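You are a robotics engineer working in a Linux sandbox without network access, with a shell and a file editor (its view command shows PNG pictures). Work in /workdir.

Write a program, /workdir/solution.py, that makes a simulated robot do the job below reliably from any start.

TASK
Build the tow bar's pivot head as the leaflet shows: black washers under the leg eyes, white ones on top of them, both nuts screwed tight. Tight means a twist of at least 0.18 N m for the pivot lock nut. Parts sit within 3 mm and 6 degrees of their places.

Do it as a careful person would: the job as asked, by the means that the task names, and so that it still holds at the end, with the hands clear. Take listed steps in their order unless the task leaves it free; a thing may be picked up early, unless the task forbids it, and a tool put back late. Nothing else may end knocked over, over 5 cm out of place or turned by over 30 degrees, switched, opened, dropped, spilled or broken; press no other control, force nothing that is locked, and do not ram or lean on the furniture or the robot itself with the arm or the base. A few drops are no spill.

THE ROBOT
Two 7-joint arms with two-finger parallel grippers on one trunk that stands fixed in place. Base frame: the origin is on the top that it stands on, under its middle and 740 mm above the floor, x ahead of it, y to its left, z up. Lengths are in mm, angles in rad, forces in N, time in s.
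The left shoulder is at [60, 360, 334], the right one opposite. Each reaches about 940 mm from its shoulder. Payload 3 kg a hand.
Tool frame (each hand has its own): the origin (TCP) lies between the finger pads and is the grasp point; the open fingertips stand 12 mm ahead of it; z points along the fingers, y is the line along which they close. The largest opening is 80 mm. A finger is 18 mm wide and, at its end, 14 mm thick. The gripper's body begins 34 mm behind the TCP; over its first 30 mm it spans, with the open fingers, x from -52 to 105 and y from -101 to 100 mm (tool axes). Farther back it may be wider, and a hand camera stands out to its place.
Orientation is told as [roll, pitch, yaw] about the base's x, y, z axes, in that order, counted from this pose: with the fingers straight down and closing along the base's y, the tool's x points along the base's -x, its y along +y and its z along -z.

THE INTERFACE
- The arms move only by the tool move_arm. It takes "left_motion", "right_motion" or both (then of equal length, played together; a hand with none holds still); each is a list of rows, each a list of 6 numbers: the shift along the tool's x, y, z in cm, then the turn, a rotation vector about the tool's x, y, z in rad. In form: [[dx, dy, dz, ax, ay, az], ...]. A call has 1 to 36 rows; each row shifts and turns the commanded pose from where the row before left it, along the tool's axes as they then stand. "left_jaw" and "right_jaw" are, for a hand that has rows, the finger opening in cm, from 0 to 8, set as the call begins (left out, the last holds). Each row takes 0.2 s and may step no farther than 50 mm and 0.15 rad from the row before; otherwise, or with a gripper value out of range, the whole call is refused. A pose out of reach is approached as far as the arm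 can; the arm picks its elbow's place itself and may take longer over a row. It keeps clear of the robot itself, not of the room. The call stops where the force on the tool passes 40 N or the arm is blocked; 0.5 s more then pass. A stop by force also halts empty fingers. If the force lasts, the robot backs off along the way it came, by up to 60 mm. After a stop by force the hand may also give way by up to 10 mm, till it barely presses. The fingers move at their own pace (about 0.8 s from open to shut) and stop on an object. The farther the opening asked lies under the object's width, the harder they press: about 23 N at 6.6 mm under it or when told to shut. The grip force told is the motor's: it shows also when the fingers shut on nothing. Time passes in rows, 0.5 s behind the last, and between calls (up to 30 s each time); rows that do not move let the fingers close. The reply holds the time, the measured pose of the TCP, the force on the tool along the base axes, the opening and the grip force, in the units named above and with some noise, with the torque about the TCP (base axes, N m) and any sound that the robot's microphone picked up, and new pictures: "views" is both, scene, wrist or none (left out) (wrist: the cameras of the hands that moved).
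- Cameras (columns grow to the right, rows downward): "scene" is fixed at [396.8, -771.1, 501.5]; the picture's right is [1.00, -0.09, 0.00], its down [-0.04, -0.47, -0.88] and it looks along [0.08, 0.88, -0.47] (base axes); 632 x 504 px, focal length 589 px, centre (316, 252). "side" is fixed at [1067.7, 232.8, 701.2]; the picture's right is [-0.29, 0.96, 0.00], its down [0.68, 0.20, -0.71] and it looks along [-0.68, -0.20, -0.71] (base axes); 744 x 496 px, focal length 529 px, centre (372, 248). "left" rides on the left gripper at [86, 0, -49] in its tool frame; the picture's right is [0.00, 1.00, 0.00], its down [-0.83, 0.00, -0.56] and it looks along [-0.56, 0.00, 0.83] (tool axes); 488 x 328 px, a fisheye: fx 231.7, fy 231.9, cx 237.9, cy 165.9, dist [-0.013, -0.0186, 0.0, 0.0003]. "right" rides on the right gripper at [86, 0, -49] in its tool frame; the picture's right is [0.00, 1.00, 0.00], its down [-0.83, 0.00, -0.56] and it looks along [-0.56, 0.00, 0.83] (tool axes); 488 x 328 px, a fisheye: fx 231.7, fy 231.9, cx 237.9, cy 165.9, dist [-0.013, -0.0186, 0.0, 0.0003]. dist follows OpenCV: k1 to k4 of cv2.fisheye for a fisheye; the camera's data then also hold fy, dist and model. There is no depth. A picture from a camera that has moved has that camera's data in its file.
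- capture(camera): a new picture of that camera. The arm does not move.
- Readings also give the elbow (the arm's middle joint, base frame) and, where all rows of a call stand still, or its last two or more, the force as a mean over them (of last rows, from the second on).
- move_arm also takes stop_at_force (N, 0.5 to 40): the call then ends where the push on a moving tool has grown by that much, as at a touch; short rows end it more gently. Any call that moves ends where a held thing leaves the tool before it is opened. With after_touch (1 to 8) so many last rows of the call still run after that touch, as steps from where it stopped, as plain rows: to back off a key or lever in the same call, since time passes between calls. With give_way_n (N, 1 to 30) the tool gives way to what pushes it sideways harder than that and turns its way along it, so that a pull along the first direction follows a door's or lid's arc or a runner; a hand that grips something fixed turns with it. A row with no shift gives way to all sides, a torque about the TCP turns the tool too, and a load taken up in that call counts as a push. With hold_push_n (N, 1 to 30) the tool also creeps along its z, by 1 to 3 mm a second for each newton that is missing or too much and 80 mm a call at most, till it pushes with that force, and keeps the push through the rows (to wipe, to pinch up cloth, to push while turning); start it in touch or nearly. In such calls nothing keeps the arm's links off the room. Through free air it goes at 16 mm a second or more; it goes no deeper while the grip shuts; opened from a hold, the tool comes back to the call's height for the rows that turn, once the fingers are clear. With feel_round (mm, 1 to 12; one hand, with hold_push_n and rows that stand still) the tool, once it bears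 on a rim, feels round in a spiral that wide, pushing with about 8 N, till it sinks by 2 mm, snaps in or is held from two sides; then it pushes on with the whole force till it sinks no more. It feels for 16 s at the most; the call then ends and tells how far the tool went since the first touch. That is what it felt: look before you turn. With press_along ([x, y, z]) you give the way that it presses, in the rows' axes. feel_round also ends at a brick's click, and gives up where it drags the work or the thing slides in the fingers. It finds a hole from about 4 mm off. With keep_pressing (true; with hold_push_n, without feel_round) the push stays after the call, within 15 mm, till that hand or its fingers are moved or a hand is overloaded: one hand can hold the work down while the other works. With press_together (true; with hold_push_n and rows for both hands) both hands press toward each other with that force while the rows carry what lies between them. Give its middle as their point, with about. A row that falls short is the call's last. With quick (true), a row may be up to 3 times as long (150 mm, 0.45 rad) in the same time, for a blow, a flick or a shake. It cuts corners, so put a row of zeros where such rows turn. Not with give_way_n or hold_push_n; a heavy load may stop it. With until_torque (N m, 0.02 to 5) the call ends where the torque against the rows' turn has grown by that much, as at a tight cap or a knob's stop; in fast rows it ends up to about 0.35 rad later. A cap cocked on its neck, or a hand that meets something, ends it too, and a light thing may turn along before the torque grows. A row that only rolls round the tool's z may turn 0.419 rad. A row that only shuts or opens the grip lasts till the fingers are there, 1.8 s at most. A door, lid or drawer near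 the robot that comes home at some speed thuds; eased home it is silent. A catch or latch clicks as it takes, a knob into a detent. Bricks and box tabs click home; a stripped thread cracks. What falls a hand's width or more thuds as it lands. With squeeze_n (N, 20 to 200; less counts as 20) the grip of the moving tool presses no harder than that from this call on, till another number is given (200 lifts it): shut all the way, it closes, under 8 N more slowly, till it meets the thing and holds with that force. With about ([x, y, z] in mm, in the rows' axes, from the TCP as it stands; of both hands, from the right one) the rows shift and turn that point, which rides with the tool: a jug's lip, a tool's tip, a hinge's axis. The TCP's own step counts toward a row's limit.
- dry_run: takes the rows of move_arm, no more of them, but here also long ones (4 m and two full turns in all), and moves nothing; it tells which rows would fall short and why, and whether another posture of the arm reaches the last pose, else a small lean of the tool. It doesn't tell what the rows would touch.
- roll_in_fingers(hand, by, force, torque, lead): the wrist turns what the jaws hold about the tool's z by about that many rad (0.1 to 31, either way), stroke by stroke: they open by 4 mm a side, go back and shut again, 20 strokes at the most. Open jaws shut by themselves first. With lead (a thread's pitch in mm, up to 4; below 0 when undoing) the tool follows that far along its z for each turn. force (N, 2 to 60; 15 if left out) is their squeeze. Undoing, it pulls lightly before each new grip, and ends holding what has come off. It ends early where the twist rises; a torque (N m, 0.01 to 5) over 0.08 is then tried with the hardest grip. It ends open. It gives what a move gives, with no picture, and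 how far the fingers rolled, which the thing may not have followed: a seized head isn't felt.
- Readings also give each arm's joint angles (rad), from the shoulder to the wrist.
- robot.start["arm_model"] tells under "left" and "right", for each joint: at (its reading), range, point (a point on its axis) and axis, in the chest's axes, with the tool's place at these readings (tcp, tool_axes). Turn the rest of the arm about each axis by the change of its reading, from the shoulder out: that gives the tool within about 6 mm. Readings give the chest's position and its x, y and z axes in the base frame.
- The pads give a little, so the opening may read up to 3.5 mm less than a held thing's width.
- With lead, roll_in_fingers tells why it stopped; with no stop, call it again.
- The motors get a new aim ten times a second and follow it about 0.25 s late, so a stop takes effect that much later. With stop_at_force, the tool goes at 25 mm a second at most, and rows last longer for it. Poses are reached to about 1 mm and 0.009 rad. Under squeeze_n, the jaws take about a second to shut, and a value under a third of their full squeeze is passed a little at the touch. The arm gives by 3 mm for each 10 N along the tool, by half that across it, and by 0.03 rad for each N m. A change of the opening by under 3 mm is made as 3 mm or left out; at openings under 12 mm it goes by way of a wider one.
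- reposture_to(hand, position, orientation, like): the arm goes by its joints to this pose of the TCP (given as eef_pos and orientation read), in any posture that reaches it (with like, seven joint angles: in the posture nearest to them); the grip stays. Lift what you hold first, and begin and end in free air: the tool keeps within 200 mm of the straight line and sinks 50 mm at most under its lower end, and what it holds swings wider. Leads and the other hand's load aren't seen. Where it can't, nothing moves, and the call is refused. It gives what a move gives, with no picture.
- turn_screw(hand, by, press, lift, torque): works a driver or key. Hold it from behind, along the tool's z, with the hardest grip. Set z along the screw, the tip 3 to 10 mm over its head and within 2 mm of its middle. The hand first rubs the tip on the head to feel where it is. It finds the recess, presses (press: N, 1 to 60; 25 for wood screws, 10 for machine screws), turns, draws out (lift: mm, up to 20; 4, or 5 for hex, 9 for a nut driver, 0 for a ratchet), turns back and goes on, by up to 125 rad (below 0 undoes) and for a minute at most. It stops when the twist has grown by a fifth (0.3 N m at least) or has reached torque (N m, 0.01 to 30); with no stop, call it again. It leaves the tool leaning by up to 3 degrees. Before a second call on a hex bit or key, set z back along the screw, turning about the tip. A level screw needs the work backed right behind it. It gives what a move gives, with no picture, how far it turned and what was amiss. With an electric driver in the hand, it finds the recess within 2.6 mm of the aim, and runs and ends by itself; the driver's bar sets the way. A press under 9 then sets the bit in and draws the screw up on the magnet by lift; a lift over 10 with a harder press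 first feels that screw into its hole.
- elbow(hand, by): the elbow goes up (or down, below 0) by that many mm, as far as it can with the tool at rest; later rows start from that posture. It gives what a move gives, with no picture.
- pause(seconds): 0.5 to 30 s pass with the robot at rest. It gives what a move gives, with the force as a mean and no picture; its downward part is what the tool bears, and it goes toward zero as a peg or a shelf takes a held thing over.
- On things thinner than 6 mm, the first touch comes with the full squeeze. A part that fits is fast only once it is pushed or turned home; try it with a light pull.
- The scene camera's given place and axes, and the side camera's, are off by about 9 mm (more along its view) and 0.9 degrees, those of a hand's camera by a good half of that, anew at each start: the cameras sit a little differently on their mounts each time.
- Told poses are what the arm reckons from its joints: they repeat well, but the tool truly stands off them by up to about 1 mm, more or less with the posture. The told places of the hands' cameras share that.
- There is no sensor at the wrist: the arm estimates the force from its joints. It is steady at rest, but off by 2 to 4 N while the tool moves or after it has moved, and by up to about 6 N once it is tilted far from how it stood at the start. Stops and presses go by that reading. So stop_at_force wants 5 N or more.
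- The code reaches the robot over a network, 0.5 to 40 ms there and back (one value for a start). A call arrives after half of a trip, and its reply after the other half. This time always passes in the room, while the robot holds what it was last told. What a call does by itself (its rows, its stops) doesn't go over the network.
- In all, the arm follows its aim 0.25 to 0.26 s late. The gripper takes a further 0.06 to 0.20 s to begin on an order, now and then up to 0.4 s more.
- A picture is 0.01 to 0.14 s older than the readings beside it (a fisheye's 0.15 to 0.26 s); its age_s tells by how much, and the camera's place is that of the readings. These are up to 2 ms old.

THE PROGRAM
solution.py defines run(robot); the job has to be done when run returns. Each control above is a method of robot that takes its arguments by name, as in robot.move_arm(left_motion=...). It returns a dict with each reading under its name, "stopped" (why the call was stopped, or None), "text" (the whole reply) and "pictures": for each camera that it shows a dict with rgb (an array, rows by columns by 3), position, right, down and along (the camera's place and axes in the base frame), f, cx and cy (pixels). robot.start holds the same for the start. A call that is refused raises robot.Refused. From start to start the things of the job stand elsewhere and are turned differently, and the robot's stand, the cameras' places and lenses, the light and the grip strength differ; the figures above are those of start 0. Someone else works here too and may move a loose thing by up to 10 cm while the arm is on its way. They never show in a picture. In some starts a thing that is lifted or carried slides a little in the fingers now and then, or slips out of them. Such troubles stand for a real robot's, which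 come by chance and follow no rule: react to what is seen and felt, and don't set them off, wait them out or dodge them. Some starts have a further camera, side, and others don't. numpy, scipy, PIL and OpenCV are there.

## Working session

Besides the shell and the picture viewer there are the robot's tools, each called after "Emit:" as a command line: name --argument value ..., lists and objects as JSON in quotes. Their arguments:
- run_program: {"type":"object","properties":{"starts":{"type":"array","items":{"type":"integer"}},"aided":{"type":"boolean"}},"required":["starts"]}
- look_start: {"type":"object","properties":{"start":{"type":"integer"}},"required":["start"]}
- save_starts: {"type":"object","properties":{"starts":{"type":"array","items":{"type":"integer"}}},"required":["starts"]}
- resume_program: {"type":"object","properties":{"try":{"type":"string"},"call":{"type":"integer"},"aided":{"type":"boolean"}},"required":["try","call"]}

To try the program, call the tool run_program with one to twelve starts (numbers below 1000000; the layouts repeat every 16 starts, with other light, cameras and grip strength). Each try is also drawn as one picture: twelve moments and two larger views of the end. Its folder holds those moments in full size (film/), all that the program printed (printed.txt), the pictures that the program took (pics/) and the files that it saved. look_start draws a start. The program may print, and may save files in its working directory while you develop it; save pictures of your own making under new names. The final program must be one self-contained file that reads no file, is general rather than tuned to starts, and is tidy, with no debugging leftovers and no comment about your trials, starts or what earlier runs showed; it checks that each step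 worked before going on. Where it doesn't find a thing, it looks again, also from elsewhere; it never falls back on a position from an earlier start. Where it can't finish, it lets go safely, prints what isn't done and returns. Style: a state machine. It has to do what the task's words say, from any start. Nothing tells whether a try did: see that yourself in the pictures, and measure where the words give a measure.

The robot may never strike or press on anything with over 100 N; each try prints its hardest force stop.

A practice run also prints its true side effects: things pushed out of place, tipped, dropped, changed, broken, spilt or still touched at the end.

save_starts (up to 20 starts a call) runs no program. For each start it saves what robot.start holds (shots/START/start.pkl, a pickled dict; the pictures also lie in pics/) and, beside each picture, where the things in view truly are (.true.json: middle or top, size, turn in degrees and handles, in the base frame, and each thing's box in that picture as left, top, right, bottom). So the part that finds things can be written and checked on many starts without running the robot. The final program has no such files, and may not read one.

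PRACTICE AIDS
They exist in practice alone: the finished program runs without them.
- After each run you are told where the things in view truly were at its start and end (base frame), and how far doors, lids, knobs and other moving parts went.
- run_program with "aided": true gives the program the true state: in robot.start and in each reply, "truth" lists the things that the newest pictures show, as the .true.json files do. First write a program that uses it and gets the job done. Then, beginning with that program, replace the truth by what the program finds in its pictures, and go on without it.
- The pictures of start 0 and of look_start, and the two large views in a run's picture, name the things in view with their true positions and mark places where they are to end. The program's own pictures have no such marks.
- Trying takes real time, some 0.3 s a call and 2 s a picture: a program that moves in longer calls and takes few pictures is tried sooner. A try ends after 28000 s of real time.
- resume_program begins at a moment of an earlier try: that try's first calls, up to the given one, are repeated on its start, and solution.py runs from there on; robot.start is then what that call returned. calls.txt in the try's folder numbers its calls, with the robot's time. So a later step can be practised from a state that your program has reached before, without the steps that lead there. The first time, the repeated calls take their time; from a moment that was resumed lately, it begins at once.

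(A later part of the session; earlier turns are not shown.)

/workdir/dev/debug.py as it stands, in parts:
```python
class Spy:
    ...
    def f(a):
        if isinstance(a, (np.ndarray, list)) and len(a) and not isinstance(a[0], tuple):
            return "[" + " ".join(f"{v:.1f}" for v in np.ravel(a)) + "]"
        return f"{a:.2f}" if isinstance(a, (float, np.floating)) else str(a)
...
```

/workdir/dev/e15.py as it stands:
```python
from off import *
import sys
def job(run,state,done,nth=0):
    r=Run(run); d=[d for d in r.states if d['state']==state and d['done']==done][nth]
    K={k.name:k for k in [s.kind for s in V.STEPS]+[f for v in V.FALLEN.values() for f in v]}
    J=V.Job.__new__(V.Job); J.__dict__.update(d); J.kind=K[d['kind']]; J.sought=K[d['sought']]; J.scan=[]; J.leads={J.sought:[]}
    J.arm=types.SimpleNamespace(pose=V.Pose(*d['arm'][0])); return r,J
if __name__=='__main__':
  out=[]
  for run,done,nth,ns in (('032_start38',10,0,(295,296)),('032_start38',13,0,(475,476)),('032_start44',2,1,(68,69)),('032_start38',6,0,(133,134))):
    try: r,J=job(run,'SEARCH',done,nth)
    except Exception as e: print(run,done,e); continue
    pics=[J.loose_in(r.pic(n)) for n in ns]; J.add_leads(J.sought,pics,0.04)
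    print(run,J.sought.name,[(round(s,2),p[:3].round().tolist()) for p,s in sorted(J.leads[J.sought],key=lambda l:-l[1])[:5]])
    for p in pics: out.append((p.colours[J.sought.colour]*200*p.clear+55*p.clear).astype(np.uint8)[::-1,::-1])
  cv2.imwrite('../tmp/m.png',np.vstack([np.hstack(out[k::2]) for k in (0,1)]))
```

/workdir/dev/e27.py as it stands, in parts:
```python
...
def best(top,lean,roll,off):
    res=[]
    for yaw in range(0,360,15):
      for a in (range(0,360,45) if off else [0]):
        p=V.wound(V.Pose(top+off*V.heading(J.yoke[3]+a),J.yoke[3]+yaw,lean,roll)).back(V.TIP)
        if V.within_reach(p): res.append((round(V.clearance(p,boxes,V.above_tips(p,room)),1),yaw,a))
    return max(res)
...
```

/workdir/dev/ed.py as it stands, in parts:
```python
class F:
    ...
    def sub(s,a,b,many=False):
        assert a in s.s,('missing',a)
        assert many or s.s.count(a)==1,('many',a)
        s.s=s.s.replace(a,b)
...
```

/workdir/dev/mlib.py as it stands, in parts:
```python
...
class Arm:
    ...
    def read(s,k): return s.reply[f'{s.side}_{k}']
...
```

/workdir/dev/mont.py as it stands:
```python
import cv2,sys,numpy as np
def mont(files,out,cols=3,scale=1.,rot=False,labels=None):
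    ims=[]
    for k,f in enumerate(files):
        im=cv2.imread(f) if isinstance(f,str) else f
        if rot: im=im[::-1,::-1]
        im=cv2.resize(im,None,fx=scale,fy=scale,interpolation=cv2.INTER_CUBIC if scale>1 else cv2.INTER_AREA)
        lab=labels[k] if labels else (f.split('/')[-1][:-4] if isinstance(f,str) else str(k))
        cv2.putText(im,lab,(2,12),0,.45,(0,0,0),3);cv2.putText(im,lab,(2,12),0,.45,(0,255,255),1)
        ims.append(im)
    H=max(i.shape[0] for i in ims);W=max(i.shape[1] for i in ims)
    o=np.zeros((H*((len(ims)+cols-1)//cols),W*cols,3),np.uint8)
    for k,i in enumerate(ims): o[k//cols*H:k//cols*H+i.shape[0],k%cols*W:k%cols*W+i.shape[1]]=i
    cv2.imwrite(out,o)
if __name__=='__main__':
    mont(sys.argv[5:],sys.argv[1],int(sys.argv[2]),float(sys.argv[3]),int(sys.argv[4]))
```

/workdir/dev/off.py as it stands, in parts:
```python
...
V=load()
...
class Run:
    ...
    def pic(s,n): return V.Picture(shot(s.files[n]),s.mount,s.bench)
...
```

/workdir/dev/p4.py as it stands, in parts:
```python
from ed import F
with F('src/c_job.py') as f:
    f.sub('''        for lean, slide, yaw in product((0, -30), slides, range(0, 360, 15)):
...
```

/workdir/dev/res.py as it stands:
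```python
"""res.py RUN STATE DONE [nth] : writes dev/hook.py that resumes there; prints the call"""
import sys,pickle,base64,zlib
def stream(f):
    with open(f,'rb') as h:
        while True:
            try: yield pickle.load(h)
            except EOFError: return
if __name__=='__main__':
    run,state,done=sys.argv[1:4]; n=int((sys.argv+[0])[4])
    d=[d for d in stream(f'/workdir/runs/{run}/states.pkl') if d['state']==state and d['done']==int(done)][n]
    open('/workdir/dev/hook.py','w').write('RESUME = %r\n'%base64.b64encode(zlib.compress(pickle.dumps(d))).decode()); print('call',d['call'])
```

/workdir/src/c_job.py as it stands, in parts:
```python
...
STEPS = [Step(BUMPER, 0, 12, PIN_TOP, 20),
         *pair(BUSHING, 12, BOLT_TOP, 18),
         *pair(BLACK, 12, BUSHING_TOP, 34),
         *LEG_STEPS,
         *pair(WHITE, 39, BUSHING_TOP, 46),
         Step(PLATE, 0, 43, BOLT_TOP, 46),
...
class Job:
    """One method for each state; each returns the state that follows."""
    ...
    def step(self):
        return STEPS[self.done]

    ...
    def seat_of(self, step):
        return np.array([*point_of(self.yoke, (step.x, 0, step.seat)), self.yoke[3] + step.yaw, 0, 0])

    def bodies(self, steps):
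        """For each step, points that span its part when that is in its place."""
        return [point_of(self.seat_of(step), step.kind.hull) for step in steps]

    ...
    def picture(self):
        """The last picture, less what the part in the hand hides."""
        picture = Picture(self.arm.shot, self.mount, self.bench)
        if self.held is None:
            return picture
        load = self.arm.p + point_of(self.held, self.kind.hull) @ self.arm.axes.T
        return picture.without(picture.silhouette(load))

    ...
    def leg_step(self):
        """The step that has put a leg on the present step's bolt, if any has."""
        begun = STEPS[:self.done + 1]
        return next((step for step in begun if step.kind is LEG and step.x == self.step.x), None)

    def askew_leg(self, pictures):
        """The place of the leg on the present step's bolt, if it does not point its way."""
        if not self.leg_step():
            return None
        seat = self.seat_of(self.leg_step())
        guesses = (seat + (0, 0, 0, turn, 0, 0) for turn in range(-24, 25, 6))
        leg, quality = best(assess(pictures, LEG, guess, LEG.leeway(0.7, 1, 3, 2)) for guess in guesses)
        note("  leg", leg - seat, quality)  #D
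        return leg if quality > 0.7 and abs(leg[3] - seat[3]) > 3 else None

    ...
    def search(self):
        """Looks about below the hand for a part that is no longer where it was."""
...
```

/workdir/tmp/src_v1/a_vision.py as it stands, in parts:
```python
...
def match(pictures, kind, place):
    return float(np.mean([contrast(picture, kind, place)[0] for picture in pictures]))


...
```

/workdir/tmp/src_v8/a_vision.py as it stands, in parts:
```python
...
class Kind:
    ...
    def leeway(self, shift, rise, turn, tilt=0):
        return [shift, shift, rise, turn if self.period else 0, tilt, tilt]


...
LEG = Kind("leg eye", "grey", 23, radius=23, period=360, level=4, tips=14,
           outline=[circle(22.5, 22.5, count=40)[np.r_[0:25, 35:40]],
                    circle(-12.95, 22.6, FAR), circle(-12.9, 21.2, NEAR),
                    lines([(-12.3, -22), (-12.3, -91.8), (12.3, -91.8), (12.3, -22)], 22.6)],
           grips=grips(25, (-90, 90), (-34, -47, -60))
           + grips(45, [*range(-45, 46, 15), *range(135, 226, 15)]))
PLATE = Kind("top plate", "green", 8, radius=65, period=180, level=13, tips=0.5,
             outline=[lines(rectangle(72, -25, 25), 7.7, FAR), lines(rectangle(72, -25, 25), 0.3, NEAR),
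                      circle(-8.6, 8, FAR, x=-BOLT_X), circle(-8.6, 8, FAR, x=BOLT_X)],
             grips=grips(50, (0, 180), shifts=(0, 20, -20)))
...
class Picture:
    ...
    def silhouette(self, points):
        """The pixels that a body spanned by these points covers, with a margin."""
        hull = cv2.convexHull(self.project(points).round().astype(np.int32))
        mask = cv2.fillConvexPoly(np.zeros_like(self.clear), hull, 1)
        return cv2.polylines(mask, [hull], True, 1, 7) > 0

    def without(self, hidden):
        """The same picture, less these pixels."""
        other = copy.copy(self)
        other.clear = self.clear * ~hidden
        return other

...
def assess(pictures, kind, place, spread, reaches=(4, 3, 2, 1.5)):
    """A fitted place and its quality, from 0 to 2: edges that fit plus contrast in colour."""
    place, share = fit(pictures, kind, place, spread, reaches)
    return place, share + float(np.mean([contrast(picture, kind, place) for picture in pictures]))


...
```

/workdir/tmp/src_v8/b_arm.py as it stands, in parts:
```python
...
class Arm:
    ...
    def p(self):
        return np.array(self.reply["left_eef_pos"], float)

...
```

View /workdir/tmp/m.png

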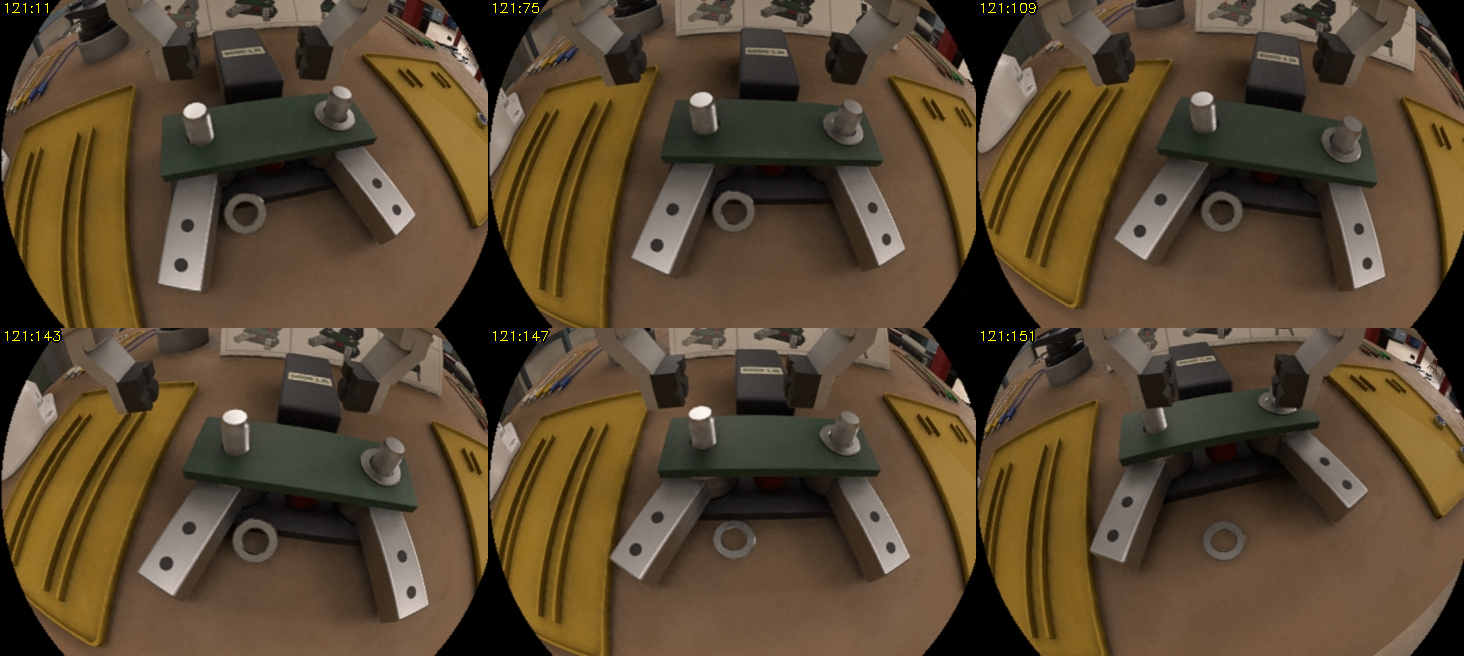

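```bash
cd /workdir; cat dev/off.py; cat dev/build.py; cat dev/ed.py
```

```text
"""offline access to a run's pictures"""
import sys,glob,json,pickle,types,numpy as np,cv2
sys.path.insert(0,'/workdir/dev')
from data import truth, overlay
from res import stream
from mont import mont
def load():
    src=''.join(open(f).read() for f in sorted(glob.glob('/workdir/src/[a-z]_*.py')))
    src=''.join(l for l in src.splitlines(True) if not l.rstrip().endswith('#D'))
    V=types.ModuleType('V'); sys.modules['V']=V; exec(compile(src,'V','exec'),V.__dict__); return V
V=load()
def files(run): return sorted(glob.glob(f'/workdir/runs/{run}/pics/*_left.png'),key=lambda f:int(f.split('/')[-1].split('_')[0]))
def shot(f):
    d=json.load(open(f[:-3]+'json')); d['rgb']=cv2.imread(f)[...,::-1].copy(); return d
def states(run): return list(stream(f'/workdir/runs/{run}/states.pkl'))
class Run:
    def __init__(s,run):
        s.run=run; s.files=files(run); s.states=states(run); s.first=[d for d in s.states if d['state']=='CHOOSE'][0]
        s.mount,s.bench,s.yoke=s.first['mount'],s.first['bench'],s.first['yoke']; s.layout=int(run.split('start')[1])%16
    def pic(s,n): return V.Picture(shot(s.files[n]),s.mount,s.bench)
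    def true(s,word): return [t for t in truth(s.layout) if word in t['name']]
"""build.py [final] : puts the sources together into solution.py"""
import sys,re,glob
final='final' in sys.argv
s=''.join(open(f).read() for f in sorted(glob.glob('/workdir/src/[a-z]_*.py')))
if final:
    s=''.join(l for l in s.splitlines(True) if not l.rstrip().endswith('#D'))
else:
    s+=open('/workdir/dev/debug.py').read()
    for f in sys.argv[1:]: s+='\n'+open(f).read()
compile(s,'solution.py','exec')
open('/workdir/solution.py','w').write(s); print(len(s.splitlines()),'lines')
class F:
    def __init__(s,p): s.p='/workdir/'+p; s.s=open(s.p).read()
    def __enter__(s): return s
    def __exit__(s,t,*a):
        if t is None: open(s.p,'w').write(s.s)
    def sub(s,a,b,many=False):
        assert a in s.s,('missing',a)
        assert many or s.s.count(a)==1,('many',a)
        s.s=s.s.replace(a,b)
    def cut(s,a,b,new):
        i=s.s.index(a); j=s.s.index(b,i); s.s=s.s[:i]+new+s.s[j:]
```

```bash
cd /workdir/dev; cat > e40.py <<'E'
from e15 import *
import re,glob
from multiprocessing import Pool
def one(run):
    out=[]
    log=open(f'/workdir/runs/{run}/log.txt').read().split('\n')
    try: r=Run(run)
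    except Exception as e: return out
    for i,l in enumerate(log):
        m=re.match(r'VERIFY (\d+)',l)
        if not m or int(m.group(1))<6: continue
        done=int(m.group(1))
        y=[x for x in log[i+1:i+4] if x.startswith('  yoke')]
        if not y: continue
        n=int(re.search(r'pic(\d+)',y[0]).group(1))
        call=int(l.split('#')[1])
        ds=[d for d in r.states if d['call']>call]
        if not ds: continue
        yoke=ds[0]['yoke']
        J=V.Job.__new__(V.Job); J.yoke=yoke; J.done=done
        pics=[r.pic(n-2),r.pic(n-1)]
        row=[]
        for hide in (0,1):
            P=pics
            if hide and done>=9:
                body=J.bodies([V.STEPS[9]])[0]
                P=[p.without(p.silhouette(body)) for p in pics]
            for st in V.LEG_STEPS:
                seat=J.seat_of(st)
                guesses=(seat+(0,0,0,t,0,0) for t in range(-24,25,6))
                leg,q=V.best(V.assess(P,V.LEG,g,V.LEG.leeway(0.7,1,3,2)) for g in guesses)
                row+=[leg[3]-seat[3],q]
        out.append((run,done,*row))
    return out
runs=[f.split('/')[-1] for f in glob.glob('/workdir/runs/050_*')]
with Pool(6) as p: R=sum(p.map(one,runs),[])
for x in R: print(x[0],x[1],' '.join(f'{v:5.2f}' for v in x[2:]))
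E
nproc; time python3 e40.py > ../tmp/e40.txt; head -40 ../tmp/e40.txt
```

```text
2
050_start121 6 -2.72  0.93 -0.59  0.65 -2.72  0.93 -0.59  0.65
050_start121 7  0.62  0.89 -24.00  0.00  0.62  0.89 -24.00  0.00
050_start121 8 -25.20  0.05  1.01  1.02 -25.20  0.05  1.01  1.02
050_start121 9 -3.07  0.25  3.04  0.62 -0.43  0.63  2.08  1.08
050_start121 10 -1.98  0.68 25.05  0.13 -2.12  1.23 25.05  0.14
050_start129 6 -3.49  0.95 -0.84  0.74 -3.49  0.95 -0.84  0.74
050_start129 7 -0.82  0.98 26.22  0.39 -0.82  0.98 26.22  0.39
050_start129 8 -26.66  0.31 -0.96  1.06 -26.66  0.31 -0.96  1.06
050_start129 9 -0.42  0.30  0.15  0.62 -0.62  0.53 -0.77  1.03
050_start129 10 -1.24  0.61 -24.00  0.32 -2.42  1.20 15.87  0.36
050_start129 11 -23.25  0.28 -0.74  0.69 -19.49  0.37 -0.54  1.18
050_start129 12 -1.12  0.42  5.65  0.14 -3.46  0.70 16.91  0.25
050_start129 13 -6.74  0.28  0.60  0.59 -13.78  0.24  0.15  0.87
050_start130 6 -1.89  0.93 -1.72  0.67 -1.89  0.93 -1.72  0.67
050_start130 7 -0.06  1.07 21.14  0.20 -0.06  1.07 21.14  0.20
050_start130 8 -25.78  0.13 -3.27  1.00 -25.78  0.13 -3.27  1.00
050_start130 9  1.41  0.30 -0.34  0.62  1.23  0.53 -0.59  0.97
050_start130 10 -0.20  0.62 18.82  0.11 -1.00  1.08 18.82  0.12
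050_start130 11 -19.33  0.33 -1.99  0.69 -19.45  0.26 -0.90  1.24
050_start130 12 -0.36  0.63 10.67  0.08 -0.28  1.22 18.38  0.16
050_start130 13 -6.32  0.25 -0.31  0.62 -5.40  0.27 -0.03  1.02
050_start120 6 -1.28  0.98  0.56  0.69 -1.28  0.98  0.56  0.69
050_start120 7  0.73  1.02 -18.00  0.87  0.73  1.02 -18.00  0.87
050_start120 8 -18.00  0.27  0.28  1.05 -18.00  0.27  0.28  1.05
050_start120 9  0.90  0.42  1.40  0.50  1.02  0.70  0.99  0.95
050_start120 10 -0.42  0.62 -6.00  0.16 -1.07  1.18 24.45  0.12
050_start120 11 -24.28  0.18  1.59  0.65 -24.92  0.16  1.62  1.21
050_start120 12  0.46  0.59 13.49  0.23 -0.98  0.89 12.18  0.20
050_start120 13 11.41  0.10  0.80  0.60 -7.64  0.27  3.22  0.93
050_start122 6 -1.68  0.93  0.38  0.70 -1.68  0.93  0.38  0.70
050_start122 7 -0.27  0.91 -24.00  0.71 -0.27  0.91 -24.00  0.71
050_start122 8 -6.00  0.23  0.42  0.95 -6.00  0.23  0.42  0.95
050_start122 9 -0.74  0.26  2.18  0.60 -0.67  0.44  1.57  0.89
050_start122 10 -1.18  0.60  0.00  0.19 -1.97  1.04 19.78  0.20
050_start122 11 -6.00  0.30  1.20  0.64 -24.08  0.15  2.62  1.20
050_start122 12 -2.41  0.67  6.91  0.14 -1.84  1.16  6.51  0.22
050_start122 13 -11.69  0.36  1.40  0.75 -7.52  0.30  2.26  1.20
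050_start127 6 -1.90  0.95  0.12  0.75 -1.90  0.95  0.12  0.75
050_start127 7  1.09  0.98 -24.00  0.00  1.09  0.98 -24.00  0.00
050_start127 8 -25.12  0.05 -0.13  1.10 -25.12  0.05 -0.13  1.10
real	0m19.145s
user	0m36.275s
sys	0m1.007s
```

```bash
cd /workdir/dev; python3 - <<'E'
from ed import F
with F('src/c_job.py') as f:
    f.sub('''        seat = self.seat_of(self.leg_step())
        guesses = (seat + (0, 0, 0, turn, 0, 0) for turn in range(-24, 25, 6))
''','''        for plate in self.bodies(step for step in STEPS[:self.done] if step.kind is PLATE):
            pictures = [picture.without(picture.silhouette(plate)) for picture in pictures]
        seat = self.seat_of(self.leg_step())
        guesses = (seat + (0, 0, 0, turn, 0, 0) for turn in range(-30, 31, 6))
''')
E
sed -i 's/pics=\[r.pic(n-2),r.pic(n-1)\]/pics=[r.pic(n-1),r.pic(n)]/' e40.py; sed -i "s#runs/050_\*#runs/0[45][06]_*#" e40.py; python3 e40.py > ../tmp/e40.txt; python3 - <<'E'
import numpy as np
R=[l.split() for l in open('/workdir/tmp/e40.txt')]
for d in (10,11,12,13):
    k=2 if d%2==0 else 4
    a=np.array([[float(x[k]),float(x[k+1]),float(x[k+4]),float(x[k+5])] for x in R if int(x[1])==d])
    print(d,len(a),'plain',np.percentile(abs(a[:,0]),[50,90,100]).round(1),np.percentile(a[:,1],[0,50]).round(2),'hidden',np.percentile(abs(a[:,2]),[50,90,100]).round(1),np.percentile(a[:,3],[0,50]).round(2))
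E
cd /workdir; python3 dev/res.py 051_start121 VERIFY 11; sed -n '405,415p' runs/051_start121/calls.txt | cut -c1-150; head -5 runs/051_start121/calls.txt | cut -c1-150; wc -l runs/051_start121/calls.txt
```

```text
10 30 plain [0.8 1.8 2. ] [0.58 0.67] hidden [0.6 1.6 1.7] [1.03 1.22]
11 29 plain [0.7 1.8 2.5] [0.61 0.67] hidden [0.9 1.5 2.4] [1.07 1.18]
12 26 plain [0.9 1.8 2.4] [0.68 0.74] hidden [0.7 1.8 1.9] [1.17 1.23]
13 25 plain [0.5 1.9 2.5] [0.69 0.77] hidden [0.8 1.8 2.6] [1.05 1.2 ]
call 409
405 565.3 s dry_run
406 565.3 s dry_run
407 565.4 s dry_run
408 565.4 s dry_run
409 565.4 s dry_run
410 565.4 s dry_run
411 565.4 s dry_run
412 565.5 s dry_run
413 565.5 s dry_run
414 565.5 s dry_run
415 565.5 s dry_run
1 4.0 s reposture_to
2 5.9 s move_arm
3 5.9 s dry_run
4 8.6 s move_arm
5 8.7 s dry_run
1138 runs/051_start121/calls.txt
```

```bash
cd /workdir; sed -n '1128,1138p' runs/051_start121/calls.txt; python3 dev/build.py dev/hook.py
```

```text
1128 1531.7 s move_arm
1129 1532.6 s move_arm
1130 1534.5 s move_arm
1131 1537.6 s move_arm
1132 1538.5 s move_arm
1133 1540.2 s move_arm
1134 1541.7 s move_arm
1135 1541.7 s dry_run
1136 1543.0 s move_arm
1137 1543.1 s dry_run
1138 1544.6 s move_arm
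1906 lines
```

Emit:
resume_program --try "051_start121" --call 1133

```text
start 121: the program ran to its end; ended at 2082 s after 363 calls; force stops 1, the hardest at 42 N; side effects: none; picture: runs/052_start121/film.png
truly, at the start (base frame, mm): tow bar yoke middle [339.0, -24.0, 37.0], turned 44.0 degrees; pivot bushing middle [108.0, -201.0, 20.0], turned 47.0 degrees; black thrust washer middle [269.0, -329.0, 15.0], turned 47.0 degrees; leg eye middle [579.0, 75.0, 16.0], turned 45.0 degrees; white thrust washer middle [213.0, -279.0, 15.0], turned 47.0 degrees; pivot bolt washer middle [493.0, -175.0, 2.0], turned -87.0 degrees; pivot bushing middle [189.0, -113.0, 20.0], turned 47.0 degrees; black thrust washer middle [330.0, -263.0, 15.0], turned 47.0 degrees; leg eye middle [632.0, 128.0, 16.0], turned 45.0 degrees; white thrust washer middle [274.0, -212.0, 15.0], turned 47.0 degrees; pivot bolt washer middle [410.0, -200.0, 2.0], turned 82.0 degrees; leg bumper middle [148.0, -157.0, 18.0], turned 47.0 degrees; yoke top plate middle [534.0, 216.0, 17.0], turned 45.0 degrees; pivot lock nut middle [713.0, 141.0, 12.0], turned 45.0 degrees; pivot lock nut middle [660.0, 194.0, 12.0], turned 45.0 degrees; pivot leg tray middle [594.0, 156.0, 7.0], turned 45.0 degrees
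truly, at the end (base frame, mm): tow bar yoke middle [338.0, -23.0, 37.0], turned 44.0 degrees; black thrust washer middle [351.0, -102.0, 14.0], turned 177.0 degrees; leg eye middle [366.0, -134.0, 27.0], turned 25.0 degrees; pivot bolt washer middle [352.0, -102.0, 52.0], turned -2.0 degrees; black thrust washer middle [417.0, -38.0, 14.0], turned -73.0 degrees; leg eye middle [448.0, -55.0, 27.0], turned 61.0 degrees; pivot bolt washer middle [417.0, -38.0, 52.0], turned 46.0 degrees; leg bumper middle [385.0, -70.0, 26.0], turned 30.0 degrees; yoke top plate middle [383.0, -70.0, 47.0], turned 44.0 degrees; pivot lock nut middle [417.0, -38.0, 62.0], turned -66.0 degrees; pivot lock nut middle [351.0, -102.0, 62.0], turned 174.0 degrees; pivot washer tray middle [229.0, -232.0, 7.0], turned 47.0 degrees; pivot leg tray middle [594.0, 156.0, 7.0], turned 45.0 degrees; pivot head leaflet middle [184.0, 237.0, 133.0], turned 49.0 degrees
The pivot head is built and both nuts are tight.
```

```bash
cd /workdir; cut -c1-160 runs/052_start121/log.txt | head -16; cp -r src tmp/src_v9; python3 dev/build.py
```

```text
VERIFY 11 t=0 #0
  yoke [0.3 0.3 0.2] 0.83 pic2
  leg [-0.4 0.9 -0.9 -8.8 2.3 0.9] 1.19
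STRAIGHTEN 11 t=1545 #5
VERIFY 11 t=1562 #12
  yoke [0.0 -0.2 -0.2] 0.76 pic4
  leg [-0.1 0.9 -0.7 -0.0 1.8 1.5] 1.12
  seated [0.2 0.5 -0.2 0.0 0.2 -0.8] 1.10 True
CHOOSE 12 t=1575 #18
lock nut []
SURVEY 12 t=1575 #18
CHOOSE 12 t=1604 #38
lock nut [(0.64, 713, 141), (0.62, 660, 194), (0.48, 661, 195)]
INSPECT 12 t=1604 #38
  lock nut [715.3 141.2 3.7 0.0] 1.70 leaning [715.3 140.3 4.1 0.0 -3.1 0.2] 1.73 pic16
   lock nut [722.4 134.9 6.2 291.2] 0.57 leaning [721.8 134.6 6.7 -69.2 -1.1 2.8] 0.59 pic16
1904 lines
```

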